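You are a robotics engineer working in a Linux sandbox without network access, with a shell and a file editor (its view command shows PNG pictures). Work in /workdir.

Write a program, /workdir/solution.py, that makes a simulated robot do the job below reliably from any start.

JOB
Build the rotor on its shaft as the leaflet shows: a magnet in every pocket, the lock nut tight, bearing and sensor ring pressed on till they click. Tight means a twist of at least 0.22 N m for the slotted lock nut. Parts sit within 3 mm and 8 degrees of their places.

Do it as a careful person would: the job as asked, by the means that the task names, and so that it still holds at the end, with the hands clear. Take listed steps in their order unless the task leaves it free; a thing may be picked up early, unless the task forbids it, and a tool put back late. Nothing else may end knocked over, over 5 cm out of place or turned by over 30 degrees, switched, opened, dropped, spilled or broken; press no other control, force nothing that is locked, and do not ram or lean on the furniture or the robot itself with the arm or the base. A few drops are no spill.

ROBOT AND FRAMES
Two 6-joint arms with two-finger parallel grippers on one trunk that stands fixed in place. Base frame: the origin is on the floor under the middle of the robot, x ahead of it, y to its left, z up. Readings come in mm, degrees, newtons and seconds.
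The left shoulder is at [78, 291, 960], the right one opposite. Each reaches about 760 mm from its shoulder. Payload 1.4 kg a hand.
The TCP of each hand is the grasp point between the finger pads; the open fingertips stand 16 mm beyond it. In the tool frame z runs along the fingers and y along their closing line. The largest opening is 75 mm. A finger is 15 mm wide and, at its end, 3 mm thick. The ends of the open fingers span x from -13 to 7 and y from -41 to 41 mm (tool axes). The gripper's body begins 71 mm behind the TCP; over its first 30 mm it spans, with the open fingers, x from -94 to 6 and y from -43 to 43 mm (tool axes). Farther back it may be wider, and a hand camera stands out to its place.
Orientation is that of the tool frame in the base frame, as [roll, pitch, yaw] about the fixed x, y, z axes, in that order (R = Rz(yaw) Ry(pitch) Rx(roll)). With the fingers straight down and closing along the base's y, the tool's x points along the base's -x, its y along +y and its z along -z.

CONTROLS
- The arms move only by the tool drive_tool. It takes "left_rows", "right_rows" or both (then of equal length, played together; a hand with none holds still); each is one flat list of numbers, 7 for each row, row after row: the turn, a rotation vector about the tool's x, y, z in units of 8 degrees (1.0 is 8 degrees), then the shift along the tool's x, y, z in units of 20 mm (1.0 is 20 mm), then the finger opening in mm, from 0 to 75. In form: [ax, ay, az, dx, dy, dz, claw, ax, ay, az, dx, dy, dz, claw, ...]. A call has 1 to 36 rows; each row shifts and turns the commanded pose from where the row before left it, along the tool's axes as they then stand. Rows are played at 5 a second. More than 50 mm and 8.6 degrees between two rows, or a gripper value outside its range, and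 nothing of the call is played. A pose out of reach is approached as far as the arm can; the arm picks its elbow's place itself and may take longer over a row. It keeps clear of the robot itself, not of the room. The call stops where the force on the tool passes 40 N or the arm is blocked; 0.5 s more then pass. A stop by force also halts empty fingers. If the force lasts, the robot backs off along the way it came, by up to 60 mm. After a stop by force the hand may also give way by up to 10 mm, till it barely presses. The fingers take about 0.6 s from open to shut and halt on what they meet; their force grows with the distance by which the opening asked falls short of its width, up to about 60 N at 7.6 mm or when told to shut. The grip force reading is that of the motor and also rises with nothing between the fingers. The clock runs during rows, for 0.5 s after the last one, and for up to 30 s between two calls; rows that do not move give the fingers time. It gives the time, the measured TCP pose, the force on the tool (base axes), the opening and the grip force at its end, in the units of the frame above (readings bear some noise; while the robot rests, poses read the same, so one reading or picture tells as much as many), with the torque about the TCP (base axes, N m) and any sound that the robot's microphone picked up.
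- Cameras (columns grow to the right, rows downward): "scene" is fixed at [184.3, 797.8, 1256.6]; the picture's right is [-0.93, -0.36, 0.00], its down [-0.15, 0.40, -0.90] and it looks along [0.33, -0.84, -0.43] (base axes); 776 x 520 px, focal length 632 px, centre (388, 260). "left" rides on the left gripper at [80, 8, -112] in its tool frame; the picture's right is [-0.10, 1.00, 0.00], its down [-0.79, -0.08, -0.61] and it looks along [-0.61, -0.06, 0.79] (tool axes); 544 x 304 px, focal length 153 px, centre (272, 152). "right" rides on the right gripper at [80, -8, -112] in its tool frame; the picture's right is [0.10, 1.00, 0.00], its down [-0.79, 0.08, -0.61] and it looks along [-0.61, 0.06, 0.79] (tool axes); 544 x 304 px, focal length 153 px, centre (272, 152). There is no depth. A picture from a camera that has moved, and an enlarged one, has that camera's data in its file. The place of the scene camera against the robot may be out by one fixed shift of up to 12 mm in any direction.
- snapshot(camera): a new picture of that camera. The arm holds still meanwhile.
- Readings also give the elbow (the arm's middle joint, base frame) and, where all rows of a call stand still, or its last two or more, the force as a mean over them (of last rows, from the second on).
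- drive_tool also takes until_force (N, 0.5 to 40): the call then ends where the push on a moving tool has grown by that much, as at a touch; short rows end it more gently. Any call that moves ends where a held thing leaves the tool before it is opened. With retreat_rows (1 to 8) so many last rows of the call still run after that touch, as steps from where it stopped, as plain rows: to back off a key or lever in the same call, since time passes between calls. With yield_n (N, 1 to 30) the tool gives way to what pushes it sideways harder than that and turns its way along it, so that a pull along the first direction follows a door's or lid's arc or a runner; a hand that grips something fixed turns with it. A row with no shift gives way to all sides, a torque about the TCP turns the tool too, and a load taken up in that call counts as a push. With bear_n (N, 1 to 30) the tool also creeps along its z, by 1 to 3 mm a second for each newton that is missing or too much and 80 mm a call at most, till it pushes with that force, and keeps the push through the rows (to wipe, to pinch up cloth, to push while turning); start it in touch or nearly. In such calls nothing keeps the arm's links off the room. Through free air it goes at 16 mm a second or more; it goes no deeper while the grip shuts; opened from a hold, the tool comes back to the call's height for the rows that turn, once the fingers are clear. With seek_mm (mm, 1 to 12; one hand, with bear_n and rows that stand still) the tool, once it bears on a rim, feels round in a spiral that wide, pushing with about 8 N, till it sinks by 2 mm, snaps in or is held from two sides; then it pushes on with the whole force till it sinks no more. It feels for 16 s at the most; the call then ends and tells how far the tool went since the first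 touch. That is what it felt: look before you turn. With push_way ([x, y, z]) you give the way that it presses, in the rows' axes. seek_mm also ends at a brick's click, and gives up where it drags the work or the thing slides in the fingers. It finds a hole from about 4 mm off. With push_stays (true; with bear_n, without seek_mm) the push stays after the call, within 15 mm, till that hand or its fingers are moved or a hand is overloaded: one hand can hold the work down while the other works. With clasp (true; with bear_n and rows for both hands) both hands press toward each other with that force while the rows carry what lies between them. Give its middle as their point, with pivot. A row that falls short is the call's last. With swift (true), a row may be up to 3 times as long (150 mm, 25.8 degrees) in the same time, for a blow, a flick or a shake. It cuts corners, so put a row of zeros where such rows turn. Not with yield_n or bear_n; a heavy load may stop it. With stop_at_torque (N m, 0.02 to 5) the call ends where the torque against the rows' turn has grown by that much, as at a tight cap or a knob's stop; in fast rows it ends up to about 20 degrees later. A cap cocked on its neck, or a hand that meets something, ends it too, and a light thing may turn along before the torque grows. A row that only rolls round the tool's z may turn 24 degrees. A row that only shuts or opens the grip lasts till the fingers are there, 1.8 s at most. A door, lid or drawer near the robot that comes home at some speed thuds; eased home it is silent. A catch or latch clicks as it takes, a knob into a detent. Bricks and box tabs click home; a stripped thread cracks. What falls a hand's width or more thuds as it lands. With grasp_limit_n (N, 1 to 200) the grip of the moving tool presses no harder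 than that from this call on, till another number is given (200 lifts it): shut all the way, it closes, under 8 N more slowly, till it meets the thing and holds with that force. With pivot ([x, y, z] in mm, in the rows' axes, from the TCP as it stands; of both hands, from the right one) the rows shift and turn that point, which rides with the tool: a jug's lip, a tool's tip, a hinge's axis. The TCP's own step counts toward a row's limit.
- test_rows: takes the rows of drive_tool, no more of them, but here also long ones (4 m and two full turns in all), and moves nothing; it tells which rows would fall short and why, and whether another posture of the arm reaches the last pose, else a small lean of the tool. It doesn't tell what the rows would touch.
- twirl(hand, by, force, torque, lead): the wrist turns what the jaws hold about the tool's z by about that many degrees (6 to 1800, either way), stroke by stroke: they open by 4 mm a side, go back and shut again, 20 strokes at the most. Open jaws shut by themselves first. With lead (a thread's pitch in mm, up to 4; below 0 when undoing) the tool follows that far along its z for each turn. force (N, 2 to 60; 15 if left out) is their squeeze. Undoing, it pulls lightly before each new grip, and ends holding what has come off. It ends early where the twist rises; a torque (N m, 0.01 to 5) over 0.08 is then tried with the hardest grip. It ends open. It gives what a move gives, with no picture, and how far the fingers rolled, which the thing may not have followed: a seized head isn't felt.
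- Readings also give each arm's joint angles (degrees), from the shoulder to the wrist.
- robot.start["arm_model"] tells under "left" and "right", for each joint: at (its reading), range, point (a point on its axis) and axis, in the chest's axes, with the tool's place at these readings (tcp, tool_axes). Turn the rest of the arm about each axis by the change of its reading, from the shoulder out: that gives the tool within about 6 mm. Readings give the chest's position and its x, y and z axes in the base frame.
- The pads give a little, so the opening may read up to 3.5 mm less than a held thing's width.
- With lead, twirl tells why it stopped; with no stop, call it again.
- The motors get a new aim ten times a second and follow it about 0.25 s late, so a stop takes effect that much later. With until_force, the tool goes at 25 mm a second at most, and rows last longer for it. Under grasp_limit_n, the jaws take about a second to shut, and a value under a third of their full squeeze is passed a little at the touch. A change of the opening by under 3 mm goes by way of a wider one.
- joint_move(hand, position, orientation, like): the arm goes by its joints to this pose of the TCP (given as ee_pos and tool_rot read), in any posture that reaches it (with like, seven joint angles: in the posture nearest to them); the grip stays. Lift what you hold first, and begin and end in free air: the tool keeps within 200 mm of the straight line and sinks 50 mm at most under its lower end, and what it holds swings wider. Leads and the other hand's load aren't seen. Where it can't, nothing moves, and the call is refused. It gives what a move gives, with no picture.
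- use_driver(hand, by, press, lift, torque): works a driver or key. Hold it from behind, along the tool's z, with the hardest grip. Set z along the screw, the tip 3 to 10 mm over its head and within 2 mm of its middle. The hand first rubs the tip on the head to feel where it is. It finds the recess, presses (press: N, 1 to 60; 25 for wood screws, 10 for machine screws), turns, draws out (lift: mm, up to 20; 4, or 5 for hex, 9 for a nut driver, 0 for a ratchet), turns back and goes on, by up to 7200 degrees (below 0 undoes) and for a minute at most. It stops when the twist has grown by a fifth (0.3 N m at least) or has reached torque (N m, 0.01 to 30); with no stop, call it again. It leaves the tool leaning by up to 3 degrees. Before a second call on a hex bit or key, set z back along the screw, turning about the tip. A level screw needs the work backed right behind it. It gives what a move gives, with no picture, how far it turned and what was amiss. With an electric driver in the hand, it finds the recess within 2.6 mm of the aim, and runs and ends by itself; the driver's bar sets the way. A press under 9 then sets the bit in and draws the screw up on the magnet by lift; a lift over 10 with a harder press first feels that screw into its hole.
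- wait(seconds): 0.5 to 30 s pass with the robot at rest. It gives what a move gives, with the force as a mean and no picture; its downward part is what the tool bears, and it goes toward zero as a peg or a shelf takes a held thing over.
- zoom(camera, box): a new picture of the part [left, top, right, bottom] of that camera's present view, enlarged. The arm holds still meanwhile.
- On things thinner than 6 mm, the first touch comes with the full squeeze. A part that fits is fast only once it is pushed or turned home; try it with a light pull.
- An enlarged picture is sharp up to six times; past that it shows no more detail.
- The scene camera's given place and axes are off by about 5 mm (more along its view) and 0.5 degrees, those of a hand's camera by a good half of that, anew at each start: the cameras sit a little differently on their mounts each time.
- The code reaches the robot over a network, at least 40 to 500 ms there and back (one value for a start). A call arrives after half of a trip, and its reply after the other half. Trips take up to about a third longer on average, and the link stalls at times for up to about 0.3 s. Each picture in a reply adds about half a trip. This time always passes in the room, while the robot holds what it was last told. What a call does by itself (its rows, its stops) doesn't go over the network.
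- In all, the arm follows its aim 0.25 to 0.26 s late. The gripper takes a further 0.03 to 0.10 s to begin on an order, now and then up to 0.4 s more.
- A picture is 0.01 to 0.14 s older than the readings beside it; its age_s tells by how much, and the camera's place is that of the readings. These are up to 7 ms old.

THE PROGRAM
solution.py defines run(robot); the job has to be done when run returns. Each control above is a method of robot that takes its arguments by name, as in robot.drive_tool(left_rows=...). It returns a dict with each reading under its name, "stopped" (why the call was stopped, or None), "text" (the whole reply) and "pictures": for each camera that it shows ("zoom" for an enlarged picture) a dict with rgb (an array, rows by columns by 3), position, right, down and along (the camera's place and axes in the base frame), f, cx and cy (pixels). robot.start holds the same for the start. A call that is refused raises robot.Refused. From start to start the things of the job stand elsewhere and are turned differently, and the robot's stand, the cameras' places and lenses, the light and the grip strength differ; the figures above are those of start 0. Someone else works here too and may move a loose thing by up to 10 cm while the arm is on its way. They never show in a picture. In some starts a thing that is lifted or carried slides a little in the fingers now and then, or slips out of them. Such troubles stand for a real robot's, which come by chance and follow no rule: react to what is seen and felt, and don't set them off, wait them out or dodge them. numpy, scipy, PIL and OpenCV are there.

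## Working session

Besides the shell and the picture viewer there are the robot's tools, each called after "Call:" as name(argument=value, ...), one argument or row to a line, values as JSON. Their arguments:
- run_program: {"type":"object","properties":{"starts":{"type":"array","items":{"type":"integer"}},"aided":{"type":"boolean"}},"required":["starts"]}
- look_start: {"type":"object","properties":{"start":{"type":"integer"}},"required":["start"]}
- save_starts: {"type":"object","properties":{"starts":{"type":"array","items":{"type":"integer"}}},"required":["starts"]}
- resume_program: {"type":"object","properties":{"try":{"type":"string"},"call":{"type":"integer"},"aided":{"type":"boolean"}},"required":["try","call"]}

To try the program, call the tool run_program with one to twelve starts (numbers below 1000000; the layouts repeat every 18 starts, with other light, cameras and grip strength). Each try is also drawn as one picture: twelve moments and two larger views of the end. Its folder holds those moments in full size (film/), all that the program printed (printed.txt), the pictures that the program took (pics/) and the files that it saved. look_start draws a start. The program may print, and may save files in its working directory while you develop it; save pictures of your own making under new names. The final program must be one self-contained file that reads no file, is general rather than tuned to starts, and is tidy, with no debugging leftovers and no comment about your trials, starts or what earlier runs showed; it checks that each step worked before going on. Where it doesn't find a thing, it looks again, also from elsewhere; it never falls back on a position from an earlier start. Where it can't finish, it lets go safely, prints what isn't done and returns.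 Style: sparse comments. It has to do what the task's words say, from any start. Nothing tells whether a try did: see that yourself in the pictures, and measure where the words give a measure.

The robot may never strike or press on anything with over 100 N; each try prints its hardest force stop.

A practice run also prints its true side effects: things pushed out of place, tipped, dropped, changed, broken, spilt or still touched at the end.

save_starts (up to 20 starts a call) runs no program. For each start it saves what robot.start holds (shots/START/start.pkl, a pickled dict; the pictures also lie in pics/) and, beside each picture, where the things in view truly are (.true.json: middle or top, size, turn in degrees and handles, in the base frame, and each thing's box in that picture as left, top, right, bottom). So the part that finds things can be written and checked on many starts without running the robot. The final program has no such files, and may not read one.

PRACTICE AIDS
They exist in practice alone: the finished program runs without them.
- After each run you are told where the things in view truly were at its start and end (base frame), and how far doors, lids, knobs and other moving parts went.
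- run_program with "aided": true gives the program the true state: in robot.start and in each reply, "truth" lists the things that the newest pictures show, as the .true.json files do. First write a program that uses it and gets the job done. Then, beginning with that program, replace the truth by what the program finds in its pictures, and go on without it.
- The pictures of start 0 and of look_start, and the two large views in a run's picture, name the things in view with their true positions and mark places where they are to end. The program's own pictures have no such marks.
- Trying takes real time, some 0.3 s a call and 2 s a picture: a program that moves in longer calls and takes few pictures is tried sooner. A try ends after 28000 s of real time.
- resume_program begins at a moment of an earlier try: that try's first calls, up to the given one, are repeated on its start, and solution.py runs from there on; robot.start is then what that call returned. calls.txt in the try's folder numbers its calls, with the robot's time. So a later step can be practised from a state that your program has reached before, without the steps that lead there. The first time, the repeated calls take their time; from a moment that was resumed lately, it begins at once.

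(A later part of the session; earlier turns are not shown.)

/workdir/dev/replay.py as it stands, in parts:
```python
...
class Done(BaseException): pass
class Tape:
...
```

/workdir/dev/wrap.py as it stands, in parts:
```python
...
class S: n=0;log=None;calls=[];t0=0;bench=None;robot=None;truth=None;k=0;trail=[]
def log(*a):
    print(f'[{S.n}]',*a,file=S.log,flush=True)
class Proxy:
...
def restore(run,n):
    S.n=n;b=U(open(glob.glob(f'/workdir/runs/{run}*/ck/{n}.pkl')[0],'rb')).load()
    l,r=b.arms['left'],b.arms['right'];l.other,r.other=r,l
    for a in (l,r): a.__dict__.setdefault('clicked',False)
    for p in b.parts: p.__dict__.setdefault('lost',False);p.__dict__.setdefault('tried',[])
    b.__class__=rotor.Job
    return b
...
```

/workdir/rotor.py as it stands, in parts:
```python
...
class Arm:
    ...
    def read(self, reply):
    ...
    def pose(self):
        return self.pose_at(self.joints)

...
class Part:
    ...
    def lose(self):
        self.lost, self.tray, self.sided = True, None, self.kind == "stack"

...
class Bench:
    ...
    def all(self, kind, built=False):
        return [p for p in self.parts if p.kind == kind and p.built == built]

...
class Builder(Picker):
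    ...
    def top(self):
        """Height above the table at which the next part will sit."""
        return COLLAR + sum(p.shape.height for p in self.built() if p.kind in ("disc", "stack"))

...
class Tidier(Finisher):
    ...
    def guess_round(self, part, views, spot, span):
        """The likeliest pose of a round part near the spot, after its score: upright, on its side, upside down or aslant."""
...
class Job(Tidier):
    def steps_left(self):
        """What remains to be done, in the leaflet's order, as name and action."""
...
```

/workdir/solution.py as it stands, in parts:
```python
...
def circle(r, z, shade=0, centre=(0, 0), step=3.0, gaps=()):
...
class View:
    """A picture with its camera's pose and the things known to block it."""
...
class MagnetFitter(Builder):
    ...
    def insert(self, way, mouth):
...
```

```bash
cd /workdir; cat v/b1.txt | tail -40; echo ----; cat v/b2.txt | tail -40; ls v | tail -20; diff <(cat solution.py) v/tidy_063.py && echo same
```

```text
211 stack -0.047; 211 disc 0.130; ----
199 stack -0.098; 199 disc 0.168; rt_058_start199.txt
rt_058_start200.txt
rt_058_start201.txt
rt_058_start202.txt
rt_058_start203.txt
rt_058_start204.txt
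rt_058_start205.txt
rt_058_start206.txt
rt_058_start207.txt
rt_058_start208.txt
src_048
src_054
src_058
src_059
src_061
src_063
tidy_059.py
tidy_060_ok.py
tidy_061_ok.py
tidy_063.py
same
```

```bash
cd /workdir; diff -ru v/src_063 src | head -120; cat dev/beside.py; cat dev/final.py; cat dev/brass.py
```

```text
diff -ru v/src_063/h_build.py src/h_build.py
--- v/src_063/h_build.py	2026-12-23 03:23:11.295876906 +0000
+++ src/h_build.py	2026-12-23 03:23:11.371024680 +0000
@@ -110,7 +110,7 @@
         arm.rise(25)
         height, _ = self.measure(arm, part)
         note("SEAT", seat, height)
-        if height is None or height > seat + 1.8:
+        if height is None or not -3 < height - seat < 1.8:
             part.built = False
             part.lose()
             raise Trouble(f"a {kind} is not seen on its seat")
diff -ru v/src_063/k_fallen.py src/k_fallen.py
--- v/src_063/k_fallen.py	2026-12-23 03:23:11.301201002 +0000
+++ src/k_fallen.py	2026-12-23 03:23:11.370101001 +0000
@@ -135,6 +135,12 @@
         yield frame(middle + up * ((part.shape.cloud() - middle) @ up).min(), Rotation.align_vectors([up], [UP])[0].as_matrix())
 
 
+def brassiness(views, P):
+    """By how much red outweighs blue at these points."""
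+    red, green, blue = np.median(np.vstack([view.sample(view.rgb, view.project(P)) for view in views]), 0)
+    return (red - blue) / (red + green + blue + 1e-6)
+
+
 class Tidier(Finisher):
 
     def station(self, arm, target, floor, turn):
@@ -202,6 +208,16 @@
             options += [(score, M) for score, M in loose if supported(apply(M, magnet.shape.cloud()), near)]
         return max(options, key=lambda o: o[0], default=(0, None))
 
+    def is_rotor(self, part, M, views):
+        """Whether a fit shows only what is built already: it lies inside that, or is a disc on the shaft with no brass."""
+        height = part.shape.height
+        middle = apply(inv(self.fixture.pose) @ M, UP * height / 2)
+        if norm(middle[:2]) > 20:
+            return False
+        if middle[2] < self.top() + height / 2 - 2.5:
+            return True
+        return part.kind == "disc" and brassiness(views, apply(M, circle(22, height)[:, :3])) < 0.08
+
     def guess_round(self, part, views, spot, span):
         """The likeliest pose of a round part near the spot, after its score: upright, on its side, upside down or aslant."""
         shape, blockers = part.shape, self.blockers()
@@ -219,7 +235,7 @@
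             fits = [locate(view, shape, M, spread(M, reach, 3, 1, 8), reach, variants, blockers, 5)
                     for view in views_used for M, reach, variants in starts]
             return max((agreement(views, shape, f.pose, spread(f.pose, 5, 4, 1, 4), blockers, least) for f in fits),
-                       key=lambda o: o[1])
+                       key=lambda o: (not self.is_rotor(part, o[2], views), o[1]))
 
         _, _, M = likeliest(starts, views[::2])
         score, evidence, M = likeliest([(M @ end, 4, turns(shape.symmetry, 8)) for end in ends], views)
@@ -228,7 +244,8 @@
             other = agreement(views, shape, tipped.pose, [5, 5, 5, 5, 5, 5], blockers, least)
             if other[0] > score + 0.08 and other[1] > evidence:
                 score, evidence, M = other
-        return (score + 0.55 - LEAST_SCORE.get(part.kind, 0.62)) * (self.off_table(Part(part.kind, M).spot) < 0), M
+        possible = self.off_table(Part(part.kind, M).spot) < 0 and not self.is_rotor(part, M, views)
+        return (score + 0.55 - LEAST_SCORE.get(part.kind, 0.62)) * possible, M
 
     def examine(self, arm, part, spot, least):
         """Looks for a lost part near the spot. A doubtful find counts only if closer views from other sides repeat it."""
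import sys;sys.path.insert(0,'/workdir/dev')
from wrap import *
from rotor import *
import rotor as R
def body(robot):
    job=restore('059_start215',139);S.bench=job;R.note=log
    new=R.Bench.clearance
    def old(self,M,width,cloud,load=None,grip=None):
        r=new(self,M,width,cloud)
        if load:
            L=apply(grip,load.shape.cloud()[::23]); P=apply(inv(M),cloud); P=P[(abs(P-[0,0,-85])<[130,90,145]).all(1)]
            if len(P): r=min(r,norm(P[:,None]-L[None],axis=2).min()-5)
        return r
    R.Bench.clearance=old
    try: job.add_keyed('stack');print('seated')
    except Trouble as t: print('trouble',t)
    job.withdraw()
def run(robot): main(robot,body)
"""rotor.py without the note() hook -> solution.py"""
import ast,re
src=open('/workdir/rotor.py').read();lines=src.split('\n');kill=set()
for n in ast.walk(ast.parse(src)):
    if isinstance(n,ast.Expr) and isinstance(n.value,ast.Call) and getattr(n.value.func,'id','')=='note': kill|=set(range(n.lineno,n.end_lineno+1))
    if isinstance(n,ast.FunctionDef) and n.name=='note': kill|=set(range(n.lineno,n.end_lineno+3))
out='\n'.join(l for i,l in enumerate(lines,1) if i not in kill).rstrip()+'\n'
ast.parse(out);assert not re.search(r'\bnote\(',out)
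open('/workdir/solution.py','w').write(out);print(len(out.split('\n')),'lines')
import sys;sys.path.insert(0,'/workdir/dev')
from replay import *
import re
see=R.Builder.see_shaft
def see2(self,arm,part=None):
    F,view=see(self,arm,part)
    if part is not None and part.kind in('disc','stack'):
        M=F@inv(self.fixture.pose)@part.pose
        print(run[-3:],part.kind,'%.3f'%brassiness([view],apply(M,circle(22,part.shape.height)[:,:3])),end='; ',flush=True); raise Done()
    return F,view
R.Builder.see_shaft=see2
S.log=open(os.devnull,'w'); os.makedirs('/tmp/rpb',exist_ok=True); os.chdir('/tmp/rpb')
for run in sys.argv[1:]:
    for ck in re.findall(r'\[(\d+)\] STEP upper (?:disc|stack)',open(f'/workdir/runs/{run}/log.txt').read()):
        S.robot=Proxy(Tape(run,2000));S.calls=[]
        if not getattr(R,'dev_hooked',0): hook();R.dev_hooked=1
        b=restore(run,int(ck))
        try: b.steps_left()[0][1]()
        except Done: pass
        except Exception as t: print('..',repr(t)[:60])
```

```bash
cd /workdir; ps aux | grep brass | head; nproc; cat v/b1.txt; echo; cat v/b2.txt; echo; cat src/k_fallen.py | sed -n 140,330p
```

```text
agent    11334  0.0  0.0   7696  3252 ?        S    03:23   0:00 timeout 100 python3 dev/brass.py 059_start211 059_start212 059_start213 059_start214 059_start215 059_start216 059_start217 059_start218 059_start219 059_start220 059_start221 059_start222
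agent    11335  0.0  0.0   7696  3256 ?        S    03:23   0:00 timeout 100 python3 dev/brass.py 058_start199 058_start200 058_start201 058_start202 058_start203 058_start204 058_start205 058_start206 058_start207 058_start208 058_start209 058_start210
agent    11405  0.0  0.0   4320  2608 ?        S    03:23   0:00 grep brass
2
211 stack -0.047; 211 disc 0.130; 
199 stack -0.098; 199 disc 0.168; 200 stack -0.140; 
    red, green, blue = np.median(np.vstack([view.sample(view.rgb, view.project(P)) for view in views]), 0)
    return (red - blue) / (red + green + blue + 1e-6)


class Tidier(Finisher):

    def station(self, arm, target, floor, turn):
        """Whether this hand, turned so far from straight out, can see the target, and its joint angles for that."""
        cloud, eye, heading = self.obstacles(), self.lens[arm.side], bearing_from(arm.side, target) + turn
        P, blind = target + lattice((-4, 4), (-4, 4), (0, 4)), None
        for back, lean, height in STATIONS:
            M = frame([*target[:2], floor + height] - rot_z(heading)[:, 0] * back, leaning(heading, lean))
            if margin(arm.solve(M)) > 3 and self.clearance(M, 75, cloud) > 14:
                eye.camera = M @ arm.mount
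                if eye.blocked(P, self.blockers() + [(HandShape(75), M)], 0).mean() < 0.3:
                    return True, arm.solve(M)
                blind = arm.solve(M) if blind is None else blind
        return False, blind

    def views_of(self, arm, target, radius, sides):
        """Pictures of a place from several sides, made to agree about a tray that lies there."""
        spot, views = target[:2], []
        floor = min(self.floor(spot), TABLE + self.top())
        trays = [t for t in self.all("tray") if not t.lost and norm(t.spot - spot) < 110]
        stations = [(arm, *self.station(arm, target, floor, turn)) for turn in sides]
        if sum(clear for _, clear, _ in stations) < 3 and norm(spot - self.fixture.spot) < 120:
            others = [(arm.other, *self.station(arm.other, target, floor, turn)) for turn in range(-50, 51, 25)]
            stations += [station for station in others if station[1]]
        for hand, _, q in stations:
            if q is not None:
                self.travel(hand, q, 75)
                views.append(self.look(hand.side, padded(np.array([[*spot, TABLE + 10], [*spot, floor + 15]]), radius)))
        for view, tray in itertools.product(views, trays[:1]):
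            seen = self.sight_tray(view, tray, 12)
            if seen is not None and view is views[0]:
                self.move_tray(tray, seen)
            elif seen is not None:
                view.camera = tray.pose @ inv(seen) @ view.camera
        return views

    def guess_magnet(self, magnet, views, spot, span):
        """The likeliest pose of a loose magnet near the spot, after its score."""
        near = [p for p in self.standing() if norm(p.spot - spot) < 190]
        blockers, maps = [(p.shape, p.pose) for p in near], [strangeness(view, near, self.leaflet) for view in views]

        def rated(M, sigma, bonus=0.0):
            score, _, M = agreement(views, magnet.shape, M, sigma, blockers, 200)
            vain = sum(norm(apply(M, MAGNET_MIDDLE) - earlier) < 5 for earlier in magnet.finds)
            return score * gleam(views, maps, M, blockers) + bonus - 0.05 * vain, M

        def rested(M):
            k = np.argmax(abs(M[2, :3]))
            middle, R = apply(M, MAGNET_MIDDLE), rot(np.degrees(np.cross(M[:3, k], UP * np.sign(M[2, k])))) @ M[:3, :3]
            return frame(self.ground(middle + 3 * UP) + UP * MAGNET_SIZE[k] / 2, R) @ frame(-MAGNET_MIDDLE)

        slots = [tray.pose @ slot for tray in near if tray.kind == "tray" for slot in TRAY_SLOTS]
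        slots = [M for M in slots if all(norm(p.spot - M[:2, 3]) > 5 for p in near if p.kind == "magnet")]
        options = [(rated(M, [0.6, 0.6, 0.5, 3, 4, 2], 0.1)[0], M) for M in slots]
        top = int(self.top()) if norm(spot - self.fixture.spot) < 80 else 12
        across = range(-span, span + 1, 3)
        grid = lattice(across, across, [*range(2, 33, 3), *range(top - 1, top + 16, 3)]) + [*spot, TABLE]
        grid = grid[self.off_table(grid[:, :2]) < -3]
        for centre in strange_places(views, maps, grid, blockers) if len(grid) else ():
            if any(score > SURE for score, _ in options):
                break
            loose = [rated(M, [3, 3, 3, 10, 10, 10]) for M in magnet_guesses(views, maps, centre)]
            lying = [rested(M) for _, M in sorted(loose, key=lambda o: -o[0])[:8]]
            loose += [rated(M, spread(M, 3, 0.7, 0.3, 10), 0.08) for M in lying]
            options += [(score, M) for score, M in loose if supported(apply(M, magnet.shape.cloud()), near)]
        return max(options, key=lambda o: o[0], default=(0, None))

    def is_rotor(self, part, M, views):
        """Whether a fit shows only what is built already: it lies inside that, or is a disc on the shaft with no brass."""
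        height = part.shape.height
        middle = apply(inv(self.fixture.pose) @ M, UP * height / 2)
        if norm(middle[:2]) > 20:
            return False
        if middle[2] < self.top() + height / 2 - 2.5:
            return True
        return part.kind == "disc" and brassiness(views, apply(M, circle(22, height)[:, :3])) < 0.08

    def guess_round(self, part, views, spot, span):
        """The likeliest pose of a round part near the spot, after its score: upright, on its side, upside down or aslant."""
        shape, blockers = part.shape, self.blockers()
        ends = [np.eye(4)] + [turned_over(shape.height)] * (part.kind == "stack")
        on_side = frame(UP * shape.radius, rot_y(90)) @ frame(-UP * shape.height / 2)
        rests = [(end, shape.symmetry) for end in ends] + [(on_side, 360)]
        starts = [(upright(*spot, z) @ rest, span, [inv(rest) @ turn @ rest for turn in turns(period or 8, 8)])
                  for z in {TABLE, min(self.floor(spot), TABLE + 26)} for rest, period in rests]
        if norm(spot - self.fixture.spot) < 45:
            heights = np.arange(self.top(), SHAFT_TOP + 2, 5)
            starts += [(self.fixture.pose @ frame(UP * z), 4, turns(shape.symmetry, 8)) for z in heights]
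        least = 0.5 * len(shape.fixed)

        def likeliest(starts, views_used):
            fits = [locate(view, shape, M, spread(M, reach, 3, 1, 8), reach, variants, blockers, 5)
                    for view in views_used for M, reach, variants in starts]
            return max((agreement(views, shape, f.pose, spread(f.pose, 5, 4, 1, 4), blockers, least) for f in fits),
                       key=lambda o: (not self.is_rotor(part, o[2], views), o[1]))

        _, _, M = likeliest(starts, views[::2])
        score, evidence, M = likeliest([(M @ end, 4, turns(shape.symmetry, 8)) for end in ends], views)
        for view in views:
            tipped = locate(view, shape, M, [6, 6, 6, 6, 6, 8], 12, TIPS, blockers, 6)
            other = agreement(views, shape, tipped.pose, [5, 5, 5, 5, 5, 5], blockers, least)
            if other[0] > score + 0.08 and other[1] > evidence:
                score, evidence, M = other
        possible = self.off_table(Part(part.kind, M).spot) < 0 and not self.is_rotor(part, M, views)
        return (score + 0.55 - LEAST_SCORE.get(part.kind, 0.62)) * possible, M

    def examine(self, arm, part, spot, least):
        """Looks for a lost part near the spot. A doubtful find counts only if closer views from other sides repeat it."""
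        guess, size = (self.guess_magnet, 10) if part.kind == "magnet" else (self.guess_round, part.shape.radius)
        before, earlier, target = np.eye(4), 0, np.r_[spot, self.floor(spot) + 6]
        for span, sides in ((54, (-50, 0, 50)), (21, (-75, -25, 25, 75)), (21, (-60, 0, 60))):
            views = self.views_of(arm, target, 0.8 * span + size, sides)
            score, M = guess(part, views, target[:2], span) if views else (0, None)
            note("GUESS" if not earlier else "AGAIN", part.kind, score, M is not None and (Part(part.kind, M).middle, M[2, :3]))
            if score < least - 0.06:
                return False
            shift = part.shape.solids[0].distance(apply(inv(before) @ M, part.shape.cloud())).max()
            if score > SURE or shift < 3.5 and score + earlier > 2 * least:
                self.note_found(part, part.turned_up(M))
                return True
            before, earlier, target = M, score, Part(part.kind, M).middle
        return False

    def note_found(self, part, pose):
        part.pose = pose if tilt_of(pose) > 5 else levelled(pose, pose[2, 3])
        sunk = (self.ground(part.middle + 3 * UP, part) - part.foot)[2]
        if part.kind == "magnet" and 0 < sunk < 3.5:
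            part.pose = raised(part.pose, sunk)
        part.finds.append(part.middle)
        note("FOUND", part.kind, part.middle, pose[2, :3])
        for tray in self.all("tray"):
            if part.kind == "magnet" and (abs(apply(inv(tray.pose), part.middle)[:2]) < [52, 80]).all():
                part.tray, part.slot = tray, inv(tray.pose) @ part.pose
        at = inv(self.fixture.pose) @ part.pose
        if part.kind in ("disc", "stack") and norm(at[:2, 3]) < 5 and at[2, 3] < self.top() + 1.5 and not part.askew:
            part.pose, part.built = self.fixture.pose @ frame(UP * self.top()), True

    def leads(self, part):
        """Spots at which to look for a lost part, the likeliest first."""
        def by_distance(spots):
            return sorted(spots, key=lambda spot: norm(spot - part.spot))

        yield part.spot
        size, votes = 8 if part.kind == "magnet" else part.shape.radius, []
        for k, camera in enumerate(self.viewpoints()):
            if k == 0:
                for arm in self.arms.values():
                    self.park(arm)
            votes.append(self.strays(camera))
            stray = (np.min(votes, 0) < 0) & (np.sum(votes, 0) < 0) & (self.off_table(GRID) < -4)
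            yield from by_distance(peaks(annulus_mean(stray.astype(np.float32), 0, size), 0.4, 45))
            if k == 2:
                places = [apply(t.pose, [0, y, 0])[:2] for t in self.all("tray") for y in (-35, 35)]
                yield from by_distance(places + [self.fixture.spot + rot_z(a)[:2, 0] * 45 for a in range(0, 360, 90)])

    def find_tray(self, tray):
        magnets = [m for m in self.parts if m.tray is tray]
        self.parts = [p for p in self.parts if p not in magnets]
        try:
            pose = next((M for camera in self.viewpoints() for M in self.search(camera, "tray", self.look(camera))), None)
        finally:
            self.parts += magnets
        if pose is not None:
            turn = wrap(yaw_of(pose) - yaw_of(tray.pose), 180)
            self.move_tray(tray, upright(*pose[:2, 3], TABLE, yaw_of(tray.pose) + turn))
        return pose is not None

    def find(self, part, least):
        if part.kind == "tray":
            return self.find_tray(part)
        if part.kind == "magnet" and norm(part.spot - self.fixture.spot) < 45 and self.all("stack", True):
            stack, arm = self.top_stack(), min(self.arms.values(), key=self.parked)
            for k in stack.empty:
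                if self.filled(arm, stack, k):
                    self.note_filled(part, stack, k)
                    return True
        examined = []
        for spot in self.leads(part):
            if all(norm(spot - other) > 15 for other in examined):
                examined.append(spot)
                arms = sorted(self.arms.values(), key=lambda arm: norm(spot - SHOULDER[arm.side][:2]))
                if any(self.examine(arm, part, spot, least) for arm in arms[:2 if norm(spot - self.fixture.spot) < 60 else 1]):
                    return True
        return False

    def holds(self, part, pose, cloud, standing_only=False):
        """Ways to take a part in any attitude with a level closing line, each with the part's pose foot first."""
```

```bash
cd /workdir; cat src/h_build.py; ls runs | tail -30
```

```text
# ---------------------------------------------------------------- discs and stacks

COLLAR = 51.0
KEY_TOP = 113.0
LEDGES = [SHAFT_TOP, 142.0, 131.0, 116.0, KEY_TOP]
SLACK = {"disc": 3.0, "stack": 3.0, "nut": 2.5, "bearing": 1.3, "ring": 0.7}
# pushes on a part that rests on a ledge: their length, and their angle to the way in which the axis seems to lie
NUDGES = [(2.5, 0), (4.5, 0), (7, 0), (4, 180), (7, 180), (5, 90), (5, 270)]


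class Builder(Picker):

    def built(self):
        return [p for p in self.parts if p.built]

    def top_stack(self):
        return max(self.all("stack", True), key=lambda p: p.pose[2, 3])

    def top(self):
        """Height above the table at which the next part will sit."""
        return COLLAR + sum(p.shape.height for p in self.built() if p.kind in ("disc", "stack"))

    def drop(self, way):
        """How far above its seat a part must be let go for the hand to clear the shaft's end."""
        room = 72 / math.cos(math.radians(way.lean)) + way.grip.height - 3
        return max(0.0, SHAFT_TOP - self.top() - room)

    def ways_onto_shaft(self, kind):
        seat = self.fixture.pose @ frame((0, 0, self.top()))
        ways = self.ways(kind, seat, self.obstacles(*self.built()), SHAFT_TOP + 16 - self.top())
        return charged(ways, lambda way: (min(0, way.lean - 25) / 20) ** 2 + (self.drop(way) / 17) ** 2)

    def see_shaft(self, arm, part=None):
        """The fixture's pose as this hand sees it now; a held part is measured in the same picture."""
        shape, top = FIXTURE, self.top()
        points = circle(48, 14, step=20)[:, :3]
        capped = top > KEY_TOP and not (part and part.kind == "disc")
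        if capped:
            body = Cylinder(29, COLLAR, top)
            shape = Shape([FIXTURE.fixed, circle(29, top, step=2), circle(29, top - 8, step=2)],
                          FIXTURE.solids + [body], FIXTURE.round_solids + [body])
            points = np.vstack([circle(29, top - 14, step=15)[:, :3], [0, 0, SHAFT_TOP]])
        points = apply(self.fixture.pose, points)
        if arm.held:
            arm.held.pose = arm.pose @ arm.grip
        if arm.held or part:
            points = np.vstack([points, (arm.held or part).outer_points()])
        view = self.look(arm.side, padded(points, 5))
        if arm.held:
            self.check_hold(arm, view, 6)
        covered = [p for p in self.built() if capped and p.kind in ("disc", "stack", "magnet")]
        fit = locate(view, shape, self.fixture.pose, [3, 3, 2, 0.3, 0.3, 0.5], 6, None, self.blockers(self.fixture, *covered))
        return (fit.pose if fit.score > 0.5 else self.fixture.pose), view

    def measure(self, arm, part):
        """How high a part that was let go sits on the shaft, and the fixture's pose as seen with it."""
        F, view = self.see_shaft(arm, part)
        prior, sigma = F @ inv(self.fixture.pose) @ part.pose, [0.5, 0.5, 4, 0.4, 0.4, 5]
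        fit = locate(view, part.shape, prior, sigma, 4, turns(90, 6) if part.kind == "nut" else None, self.blockers(part), 6)
        if fit.score < 0.45:
            return None, F
        part.pose = self.fixture.pose @ inv(F) @ fit.pose
        return (inv(F) @ fit.pose)[2, 3], F

    def thread_on(self, arm, until):
        """Works the held part down over the shaft's steps, to below this height; gives the fixture's pose for it."""
        kind, foot = arm.held.kind, arm.grip[:3, 3]
        turn = upright(0, 0, 0, 0 if kind in GRIP_ANGLES else yaw_of(inv(self.fixture.pose) @ arm.pose @ arm.grip))
        twists, nudges = itertools.cycle([-5, 5, -10, 10]), {z: itertools.cycle(NUDGES) for z in LEDGES}
        for k in range(24):
            F = self.see_shaft(arm)[0] @ turn
            at = inv(F) @ arm.held.pose
            height, off = at[2, 3], at[:3, 3] * [1, 1, 0]
            note("at", untwist(at))
            if norm(off) > 12 and height < SHAFT_TOP + 3:  # beside the shaft, not on it
                arm.rise(SHAFT_TOP + 14 - height)
                continue
            if height < until:
                return F @ upright(0, 0, 0, yaw_of(at))
            if height > SHAFT_TOP - 1 and k > (3 if norm(off) > 9 else 8):
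                break
            ledge = min(LEDGES, key=lambda z: abs(height - z))
            resting = abs(height - ledge) < 1.0
            if height > SHAFT_TOP + 1 and k < 4 and (norm(off) > SLACK[kind] or tilt_of(at) > 2):
                self.steer(arm, F @ frame((0, 0, SHAFT_TOP + 4)) @ inv(arm.grip), foot, SLACK[kind] / 2)
            elif resting and height < KEY_TOP + 1:
                arm.move(F @ upright(0, 0, KEY_TOP - 7, next(twists)) @ inv(arm.grip), 2)
            elif resting:
                length, angle = next(nudges[ledge])
                push = F[:3, :3] @ rot_z(angle) @ (-off * (1 + length / max(norm(off), 0.3)) - 6 * UP)
                arm.follow([arm.joints + arm.step_for(foot, push)], 1.5, learn=False)
            elif kind == "ring":
                arm.lower(foot, height - until + 3)
            else:
                below = max(until - 4, next(z for z in (137, 123, 106) if z < height - 3))
                arm.move(F @ frame((0, 0, below)) @ inv(arm.grip), 5, learn=False)
        raise Trouble(f"a {kind} does not go down the shaft")

    def add_keyed(self, kind):
        ways_in = self.ways_onto_shaft(kind)
        plans = {p: paired(self.ways_out(p), ways_in) for p in self.all(kind)}
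        part = min(plans, key=lambda p: plans[p].cost if plans[p] else math.inf)
        way = self.fetch(part, ways_in)
        arm, seat = way.arm, self.top()
        self.travel(arm, arm.solve(self.fixture.pose @ frame((0, 0, SHAFT_TOP + 16)) @ inv(arm.grip)))
        F = self.thread_on(arm, max(KEY_TOP - 4, seat + 1))
        arm.move(F @ frame((0, 0, seat + self.drop(way))) @ inv(arm.grip), 8, learn=False)
        self.let_go(arm, 75)
        part.pose, part.built = self.fixture.pose @ frame((0, 0, seat)), True
        arm.rise(25)
        height, _ = self.measure(arm, part)
        note("SEAT", seat, height)
        if height is None or not -3 < height - seat < 1.8:
            part.built = False
            part.lose()
            raise Trouble(f"a {kind} is not seen on its seat")
        part.pose = self.fixture.pose @ frame((0, 0, seat))


061_start236
061_start237
061_start238
061_start239
061_start240
061_start241
061_start242
061_start243
061_start244
061_start245
061_start246
062_start215
063_start247
063_start248
063_start249
063_start250
063_start251
063_start252
063_start253
063_start254
063_start255
063_start256
063_start257
063_start258
064_start259
064_start260
064_start261
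064_start262
064_start263
064_start264
```

```bash
cd /workdir; sed -n 330,460p src/k_fallen.py; ls src; cat src/z*.py 2>/dev/null | head -150; cat dev/wrap.py | head -90; cat v/b1.txt v/b2.txt
```

```text
        """Ways to take a part in any attitude with a level closing line, each with the part's pose foot first."""
        shape, usual = part.shape, GRIPS[part.kind]
        middle, lowest = apply(pose, UP * shape.height / 2), apply(pose, shape.cloud())[:, 2].min()
        if part.kind == "magnet":
            axes = [(pose[:3, k], MAGNET_SIZE[k]) for k in range(3) if abs(pose[2, k]) < 0.6]
        else:
            axes = [(rot_z(a)[:, 0], usual.width) for a in range(0, 180, 15)] + [(np.cross(UP, pose[:3, 2]), usual.width)]
            axes = [(axis, width) for axis, width in axes if abs(axis @ pose[:3, 2]) < 0.1 * norm(axis)]
        for (axis, width), sign, lean in itertools.product(axes, (1, -1), range(10, 61, 5)):
            heading = math.degrees(math.atan2(-sign * axis[0], sign * axis[1]))
            R = leaning(heading, lean)
            M = part.turned_up(pose, -R[:, 2])
            at_once = stands(R.T @ M[:3, :3])
            if not at_once and (standing_only or part.kind != "magnet" and lean < 45):
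                continue
            corner = apply(M, UP * (usual.height + 3)) if at_once and part.kind == "magnet" else middle
            x, y, z = (np.r_[corner[:2], max(corner[2] - 3.5, lowest - 0.3)] - M[:3, 3]) @ rot_z(heading)
            grip = usual._replace(width=width, opening=min(75, width + 14), height=z, setback=-x, aside=y)
            for arm in self.arms.values():
                way = Way(0, arm, lean, grip, heading)
                cost = self.strain(arm, hand_at(M, way), heading, HOVER)
                if cost < math.inf:
                    cost += self.crowding(raised(hand_at(M, way), 1.5), grip.opening, cloud, -0.5)
                    cost += max(0.0, -30 - stance_of(R.T @ M[:3, :3])) / 5 if at_once else 20 - lean / 10
                    yield way._replace(cost=cost + 40 * axis[2] ** 2 + repeats(way, part.tried)), M

    def resting_places(self, arm, spots, base):
        """Where the held part can be put down on this base (None for its foot), as cost, place and base."""
        cloud = self.obstacles()
        for spot, heading in itertools.product(spots, range(0, 360, 15)):
            place = upright(*spot, TABLE, heading)
            M = place @ inv(headed(arm.grip if base is None else arm.grip @ base))
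            cost = self.strain(arm, M, heading, 35)
            if cost < math.inf:
                cost += self.crowding(raised(M, 3), min(arm.width + 14, 75), cloud, -3)
            if cost < math.inf:
                again = [0] if base is None else [way.cost for way, _ in self.holds(arm.held, M @ arm.grip, cloud, True)]
                yield cost + min([50] + again), place, base

    def put_aside(self, arm):
        """Stands the held part on a clear spot; one that is held badly for that is laid where it can be taken better."""
        spots = self.free_spots(arm.held)
        options = list(self.resting_places(arm, spots, None)) if stands(arm.grip, 4) else []
        others = (base for base in bases(arm.held, arm.grip) if stands(arm.grip @ base, 8))
        options = options or [option for base in others for option in self.resting_places(arm, spots, base)]
        if not options:
            raise Trouble(f"there is no room to put a {arm.held.kind} down")
        _, place, base = min(options, key=lambda o: o[0])
        note("ASIDE", _, untwist(place), base is not None, stance_of(arm.grip))
        self.set_down(arm, place, base)

    def fingertips(self, p, cloud):
        """The arms, headings and poses, from this point, with which the shut fingertips can stand on it."""
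        for aside, lean, roll in itertools.product(range(-75, 76, 15), range(10, 71, 10), range(-90, 91, 30)):
            depth, M = hooked(leaning(0, lean) @ rot_z(roll), math.inf)
            for arm in self.arms.values():
                heading = bearing_from(arm.side, p) + aside
                stance = upright(0, 0, depth, heading) @ M
                tool = frame(p) @ stance
                if self.strain(arm, tool, heading, 30) < math.inf and self.clearance(tool, 0, cloud) > 0.5:
                    yield arm, heading, stance

    def pushes(self, part, shift, fingertips, cloud):
        """Ways for shut fingertips to come down behind a part and push it: cost, arm, first and last pose."""
        own, along = apply(part.pose, part.shape.cloud()), shift / norm(shift)
        rear = part.foot + UP + along * ((own - part.foot) @ along).min()
        for arm, heading, stance in fingertips:
            last = frame(rear + shift - 3 * along) @ stance
            starts = (frame(rear - run_up * along) @ stance for run_up in (7, 11, 16, 22))
            first = next((M for M in starts if self.crowding(M, 0, own, 1.5) < math.inf), None)
            if first is not None:
                cost = self.strain(arm, first, heading, HOVER) + self.strain(arm, last, heading, 5)
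                cost += self.crowding(first, 0, cloud, 0.3)
                if cost < math.inf and all(self.clearance(between(first, last, t), 0, cloud) > 0.3 for t in (1, 0.75, 0.5, 0.25)):
                    yield cost, arm, first, last

    def plan_shove(self, part):
        """The push that leaves a part easiest to take, however it turns: the shift, the arm, its first and last pose."""
        cloud, own = self.obstacles(part), apply(part.pose, part.shape.cloud())
        tree, places = cKDTree(cloud), []
        for angle, reach in itertools.product(range(0, 360, 20), (12, 25, 45)):
            shift = rot_z(angle)[:, 0] * reach
            room = [tree.query(own + 4 * UP + shift * t)[0].min() for t in np.linspace(0, 1, 6)]
            x, y = part.spot + shift[:2] - self.fixture.spot
            if min(room[1:]) > min(room[0], 2) and self.off_table(part.spot + shift[:2]) < -45 and math.hypot(x, y) > 36:
                poses = [upright(*part.middle + shift, turn) @ frame(-part.middle) @ part.pose for turn in (0, 45)]
                after = [min([40] + [way.cost for way, _ in self.holds(part, M, cloud)]) for M in poses]
                places.append((sum(after) - min(room[-1], 20) / 2 - min(math.hypot(x, y), 60) - min(abs(y), 80) / 4, shift))
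        fingertips = list(self.fingertips(part.foot + UP, cloud))
        for _, shift in sorted(places, key=lambda o: o[0]):
            push = min(self.pushes(part, shift, fingertips, cloud), key=lambda o: o[0], default=None)
            if push:
                return shift, *push[1:]
        raise Trouble(f"a {part.kind} has fallen where no hand can get at it")

    def shove(self, part):
        shift, arm, first, last = self.plan_shove(part)
        note("SHOVE", part.middle, shift, arm.side, arm.solve(first))
        self.travel(arm, arm.solve(raised(first, HOVER)), 0)
        planned = part.middle
        self.sight(arm, part, 6)
        first, last = (frame(part.middle - planned) @ M for M in (first, last))
        self.steer(arm, raised(first, 6), FINGER_CORNER, 1.5)
        for goal in (first, last, raised(first, 2)):
            with contextlib.suppress(Stopped):
                arm.move(goal, 5, learn=False)
        part.pose = frame(shift) @ part.pose

    def set_right(self, part):
        way, pose = min(self.holds(part, part.pose, self.obstacles(part)), key=lambda o: o[0].cost, default=(None, None))
        if way is None or way.cost == math.inf:
            try:
                if not self.drag_clear(part):
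                    self.shove(part)
            finally:
                part.lose()
            raise Trouble(f"a {part.kind} has fallen where no hand can take it")
        note("HOLD", way.cost, way.arm.side, way[2:])
        part.pose = pose
        if part.tray:
            part.slot = inv(part.tray.pose) @ pose
        if self.approach(part, way):
            self.grab(part, way)
            self.put_aside(way.arm)

    def clear_early(self):
        """Moves parts away that could hardly be taken once the rotor stands on the shaft."""
        rotor = apply(self.fixture.pose, Cylinder(29, COLLAR, THREAD_START).points())
        for part in self.parts:
            if part.kind in GRIPS and not (part.built or part.tray) and norm(part.spot - self.fixture.spot) < 200:
                self.drag_clear(part)
a_geom.py
b_shapes.py
c_vision.py
d_survey.py
e_arm.py
f_job.py
g_pick.py
h_build.py
i_magnets.py
j_nut.py
k_fallen.py
l_run.py
"""dev harness: logs calls, draws fits, keeps checkpoints"""
import sys,os,time,pickle,json,traceback,io,glob
sys.path.insert(0,'/workdir');sys.path.insert(0,'/workdir/dev')
import numpy as np,cv2
import rotor
np.set_printoptions(precision=2,suppress=True,linewidth=220)
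class S: n=0;log=None;calls=[];t0=0;bench=None;robot=None;truth=None;k=0;trail=[]
def log(*a):
    print(f'[{S.n}]',*a,file=S.log,flush=True)
class Proxy:
    def __init__(s,r): s._r=r;s.start=r.start;s.Refused=r.Refused
    def __getattr__(s,name):
        if name.startswith('_'): raise AttributeError(name)
        f=getattr(s._r,name)
        def call(**k):
            t=time.time();S.n+=1
            try:r=f(**k)
            except Exception as e: log('REFUSED',name,e);raise
            e={a:b for a,b in r.items() if a!='pictures'}
            if r.get('pictures'): e['pictures']={c:{a:b for a,b in p.items() if a!='rgb'} for c,p in r['pictures'].items()}
            if r.get('truth'): S.truth=r['truth']
            S.calls.append((S.n,name,k,e,time.time()-t))
            if r.get('heard'): log('HEARD',r['heard'])
            if r.get('stopped') or 'reach' in r.get('text','') or 'ound' in r.get('text',''): log('TEXT',name,r.get('stopped'),'|',' / '.join(l for l in r['text'].split('\n') if not l.startswith(('left_','right_','chest','time_s')))[:400])
            return r
        return call
class P(pickle.Pickler):
    def persistent_id(s,o):
        if isinstance(o,Proxy):return 'robot'
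        if isinstance(o,rotor.Shape) and name_of(o)!='Shape': return name_of(o)
class U(pickle.Unpickler):
    def persistent_load(s,i): return S.robot if i=='robot' else rotor.FIXTURE if i=='fixture' else rotor.SHAPES[i] if i in rotor.SHAPES else getattr(rotor,i)
def checkpoint(b,tag=''):
    os.makedirs('ck',exist_ok=True);P(open(f'ck/{S.n}.pkl','wb')).dump(b);log('CHECKPOINT',tag,'real %.0f'%(time.time()-S.t0))
def restore(run,n):
    S.n=n;b=U(open(glob.glob(f'/workdir/runs/{run}*/ck/{n}.pkl')[0],'rb')).load()
    l,r=b.arms['left'],b.arms['right'];l.other,r.other=r,l
    for a in (l,r): a.__dict__.setdefault('clicked',False)
    for p in b.parts: p.__dict__.setdefault('lost',False);p.__dict__.setdefault('tried',[])
    b.__class__=rotor.Job
    return b
def draw(view,items,k=2):
    im=cv2.resize(np.clip(view.rgb,0,255).astype('uint8'),None,fx=k,fy=k,interpolation=cv2.INTER_CUBIC)
    for shape,M,bl,col in items:
        for a in view.trace(shape,M,bl)[0]: cv2.circle(im,(int(a[0]*k),int(a[1]*k)),1,col,-1)
    return im
def name_of(shape): return 'fixture' if shape is rotor.FIXTURE else ([k for k,v in rotor.SHAPES.items() if v is shape]+[k for k,v in vars(rotor).items() if v is shape]+[type(shape).__name__])[0]
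def hook():
    loc=rotor.locate
    def locate(view,shape,prior,sigma,span,variants=None,blockers=(),keep=3):
        f=loc(view,shape,prior,sigma,span,variants,blockers,keep)
        log('  fit',name_of(shape),'%.2f'%f.score,f.count,rotor.untwist(np.linalg.inv(prior)@f.pose))
        view.__dict__.setdefault('drawn',{})[name_of(shape),tuple((f.pose[:3,3]/15).round())]=(shape,f.pose,blockers,(255,0,0) if f.score>.5 else (255,255,0))
        os.makedirs('fit',exist_ok=True);cv2.imwrite(f'fit/{view.__dict__.setdefault("num",S.n)}.jpg',draw(view,view.drawn.values())[...,::-1],[1,85])
        S.k+=1;P(open(f'fit/{view.num}_{S.k}.pkl','wb')).dump((dict(f=view.f,cx=view.centre[0],cy=view.centre[1]),view.camera,view.blockers,shape,prior,sigma,span,variants,blockers,keep,f))
        return f
    rotor.locate=locate;rotor.note=log
    fol=rotor.Arm.follow
    def follow(s,path,*a,**k):
        q0=s.joints;r=fol(s,path,*a,**k);g=np.atleast_2d(path)[-1]
        S.trail.append((s.side,s.q.copy(),s.aim-s.q+s.sag(s.q),s.way.copy(),s.joints-q0,s.weight,k.get('learn',True)));log('  mv',s.side[0],'dq',(g-q0).round(1),'err',s.joints-g,'mm',s.pose[:3,3]-s.pose_at(g)[:3,3]);return r
    rotor.Arm.follow=follow
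def main(robot,body):
    S.log=open('log.txt','w');S.t0=time.time();S.robot=Proxy(robot);S.n=0;S.calls=[]
    rotor.note=log
    try: body(S.robot)
    except Exception: t=traceback.format_exc();log(t);print(t[-150:])
    pickle.dump(S.trail,open('trail.pkl','wb'));S.trail=[];pickle.dump(S.calls,open('calls.pkl','wb'));print('calls',S.n,'real %.0f'%(time.time()-S.t0),'in calls %.0f'%sum(c[4] for c in S.calls))
211 stack -0.047; 211 disc 0.130; 212 stack -0.103; 199 stack -0.098; 199 disc 0.168; 200 stack -0.140; 200 disc 0.067; 
```

```bash
cd /workdir; cat src/l_run.py; sleep 45; cat v/b1.txt; echo; cat v/b2.txt; echo; cat runs/064_start261/printed.txt | head -20; ls runs/064_start261 runs/064_start261/pics | head -12; ls runs/064_start261/pics | wc -l
```

```text
# ---------------------------------------------------------------- the job

class Job(Tidier):

    def steps_left(self):
        """What remains to be done, in the leaflet's order, as name and action."""
        discs, stacks = len(self.all("disc", True)), self.all("stack", True)
        empty = [len(stack.empty) for stack in sorted(stacks, key=lambda p: p.pose[2, 3])] + [6, 6]
        steps = [("lower disc", discs < 1, lambda: self.add_keyed("disc")),
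                 ("lower stack", len(stacks) < 1, lambda: self.add_keyed("stack")),
                 (f"{empty[0]} lower magnets", empty[0], self.add_magnet),
                 ("upper stack", len(stacks) < 2, lambda: self.add_keyed("stack")),
                 (f"{empty[1]} upper magnets", empty[1], self.add_magnet),
                 ("upper disc", discs < 2, lambda: self.add_keyed("disc")),
                 ("lock nut", not self.all("nut", True), self.start_nut),
                 ("tightening the nut", not self.tight, self.tighten_nut),
                 ("bearing", not self.all("bearing", True), lambda: self.press_on("bearing")),
                 ("sensor ring", not self.all("ring", True), lambda: self.press_on("ring"))]
        return [(name, action) for name, left, action in steps if left]

    def build(self):
        troubles = 0
        while self.steps_left():
            try:
                if troubles:
                    self.tidy()
                if len(self.built()) == 1:
                    self.clear_early()
                for _, action in self.steps_left()[:1]:
                    note("STEP", _)
                    action()
                troubles = 0
            except Exception as trouble:
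                note("TROUBLE", trouble)
                troubles += 1
                if troubles > 14 or isinstance(trouble, Hopeless):
                    raise
                print("Trying again:", trouble)

    def withdraw(self):
        try:
            self.free_hands()
            if self.fixture:
                arm = min(self.arms.values(), key=self.parked)
                self.travel(arm, next(self.lookouts(arm), self.park_joints(arm)))
        except Exception as trouble:
            print("While withdrawing:", trouble)


def run(robot):
    job = Job(robot)
    try:
        job.survey()
        job.build()
    except Exception as trouble:
        print("Stopped:", trouble)
    job.withdraw()
    left = [name for name, _ in job.steps_left()]
    print("Not done: " + ", ".join(left) if left else "The rotor is built.")
211 stack -0.047; 211 disc 0.130; 212 stack -0.103; .. Trouble('a disc is not where it was')
212 disc 0.134; 213 stack -0.057; 
199 stack -0.098; 199 disc 0.168; 200 stack -0.140; 200 disc 0.067; 201 stack -0.132; 201 disc 0.121; 202 stack -0.143; 
Trying again: a stack is not where it was
Trying again: a disc slipped out of the left hand
The lock nut is tight at 0.99 N m.
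Trying again: a bearing slipped out of the left hand
The bearing has clicked home.
The ring has clicked home.
The rotor is built.
runs/064_start261:
calls.txt
film
film.png
pics
printed.txt
solution.py

runs/064_start261/pics:
000_left.json
000_left.png
000_right.json
598
```

```bash
cd /workdir; pkill -f dev/brass.py; cat v/b1.txt; echo; cat v/b2.txt; echo
sed -i 's/circle(22, height)\[:, :3\])) < 0.08/circle(22, height)[:, :3])) < 0.02/' src/k_fallen.py && sh dev/build.sh && python3 dev/final.py && diff v/tidy_063.py solution.py; python3 -m pyflakes solution.py 2>/dev/null | head; cp solution.py v/tidy_065.py; rm -rf v/src_065; cp -r src v/src_065
python3 - <<'E'
import sys,json,glob,numpy as np,time
sys.path.insert(0,'/workdir')
import solution as R
print([n for n in ('brassiness','circle','apply') if hasattr(R,n)], R.circle(22,8).shape)
import inspect; print(inspect.getsource(R.View.sample)); print(inspect.getsource(R.View.project)); print(inspect.getsource(R.agreement))
E
```

```text
211 stack -0.047; 211 disc 0.130; 212 stack -0.103; .. Trouble('a disc is not where it was')
212 disc 0.134; 213 stack -0.057; 
199 stack -0.098; 199 disc 0.168; 200 stack -0.140; 200 disc 0.067; 201 stack -0.132; 201 disc 0.121; 202 stack -0.143; 
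2644 lines
1819c1819
<         if height is None or height > seat + 1.8:
---
>         if height is None or not -3 < height - seat < 1.8:
2239a2240,2245
> def brassiness(views, P):
>     """By how much red outweighs blue at these points."""
>     red, green, blue = np.median(np.vstack([view.sample(view.rgb, view.project(P)) for view in views]), 0)
>     return (red - blue) / (red + green + blue + 1e-6)
> 
> 
2306a2313,2322
>     def is_rotor(self, part, M, views):
>         """Whether a fit shows only what is built already: it lies inside that, or is a disc on the shaft with no brass."""
>         height = part.shape.height
>         middle = apply(inv(self.fixture.pose) @ M, UP * height / 2)
>         if norm(middle[:2]) > 20:
>             return False
>         if middle[2] < self.top() + height / 2 - 2.5:
>             return True
>         return part.kind == "disc" and brassiness(views, apply(M, circle(22, height)[:, :3])) < 0.02
> 
2324c2340
<                        key=lambda o: o[1])
---
>                        key=lambda o: (not self.is_rotor(part, o[2], views), o[1]))
2333c2349,2350
<         return (score + 0.55 - LEAST_SCORE.get(part.kind, 0.62)) * (self.off_table(Part(part.kind, M).spot) < 0), M
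---
>         possible = self.off_table(Part(part.kind, M).spot) < 0 and not self.is_rotor(part, M, views)
>         return (score + 0.55 - LEAST_SCORE.get(part.kind, 0.62)) * possible, M
['brassiness', 'circle', 'apply'] (46, 7)
    def sample(self, image, uv):
        grid = (np.atleast_3d(uv) if uv.ndim == 3 else uv[None]).astype(np.float32) - 0.5
        out = cv2.remap(image, grid[..., 0], grid[..., 1], cv2.INTER_LINEAR, borderMode=cv2.BORDER_REPLICATE)
        return out if uv.ndim == 3 else out[0]

    def project(self, P):
        X = apply(inv(self.camera), P)
        return X[..., :2] / np.maximum(X[..., 2:], 1e-3) * self.f + self.centre

def agreement(views, shape, M, sigma, blockers, least=0):
    """Fits a pose to all the views; gives the share of edges that each, taken alone, bears out, their surplus and the pose."""
    M = refine(views, shape, M, M, sigma, blockers, (7, 5, 3, 3)).pose
    fits = [refine([view], shape, M, M, [0.7, 0.7, 0.7, 1, 1, 1], blockers, (3, 2, 2)) for view in views]
    matched, count = sum(f.score * f.count for f in fits), max(least, 1, sum(f.count for f in fits))
    return matched / count, matched - 0.45 * count, M
```

```bash
cd /workdir; grep -l "GUESS \(disc\|stack\|nut\|bearing\|ring\)" runs/05[89]*/log.txt | head -5; cat > dev/isr.py <<'E'
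import sys;sys.path.insert(0,'/workdir/dev')
from replay import *
import re
see=R.Builder.see_shaft
def see2(self,arm,part=None):
    F,view=see(self,arm,part)
    if part is not None and part.kind in('disc','stack'):
        view.camera=self.fixture.pose@inv(F)@view.camera
        disc=[p for p in self.all('disc') if not p.built or p is part][0] if part.kind=='stack' else part
        if part.kind=='disc': part.built=False
        disc.lose()
        t=time.time();s,M=self.guess_round(disc,[view,view],self.fixture.spot,21)
        print('on top:',part.kind,'-> disc guess %.2f'%s,(inv(self.fixture.pose)@M)[:3,3],'top',self.top(),'%.0fs'%(time.time()-t),flush=True); raise Done()
    return F,view
R.Builder.see_shaft=see2
S.log=open(os.devnull,'w'); os.makedirs('/tmp/rpb',exist_ok=True); os.chdir('/tmp/rpb')
run=sys.argv[1]
for ck in re.findall(r'\[(\d+)\] STEP upper %s'%sys.argv[2],open(f'/workdir/runs/{run}/log.txt').read()):
    S.robot=Proxy(Tape(run,2000));S.calls=[]
    rotor.note=log
    b=restore(run,int(ck))
    try: b.steps_left()[0][1]()
    except Done: pass
    except Exception as t: print('..',repr(t)[:200])
E
(timeout 60 python3 dev/isr.py 058_start200 stack & timeout 60 python3 dev/isr.py 058_start200 disc; wait) 2>&1 | tail
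```

```text
runs/058_start201/log.txt
runs/058_start202/log.txt
runs/058_start204/log.txt
runs/058_start205/log.txt
runs/058_start208/log.txt
on top: stack -> disc guess 0.00 [ -1.11  -0.12 113.61] top 111.0 7s
on top: disc -> disc guess 0.70 [ -0.39   0.22 110.52] top 111.0 9s
```

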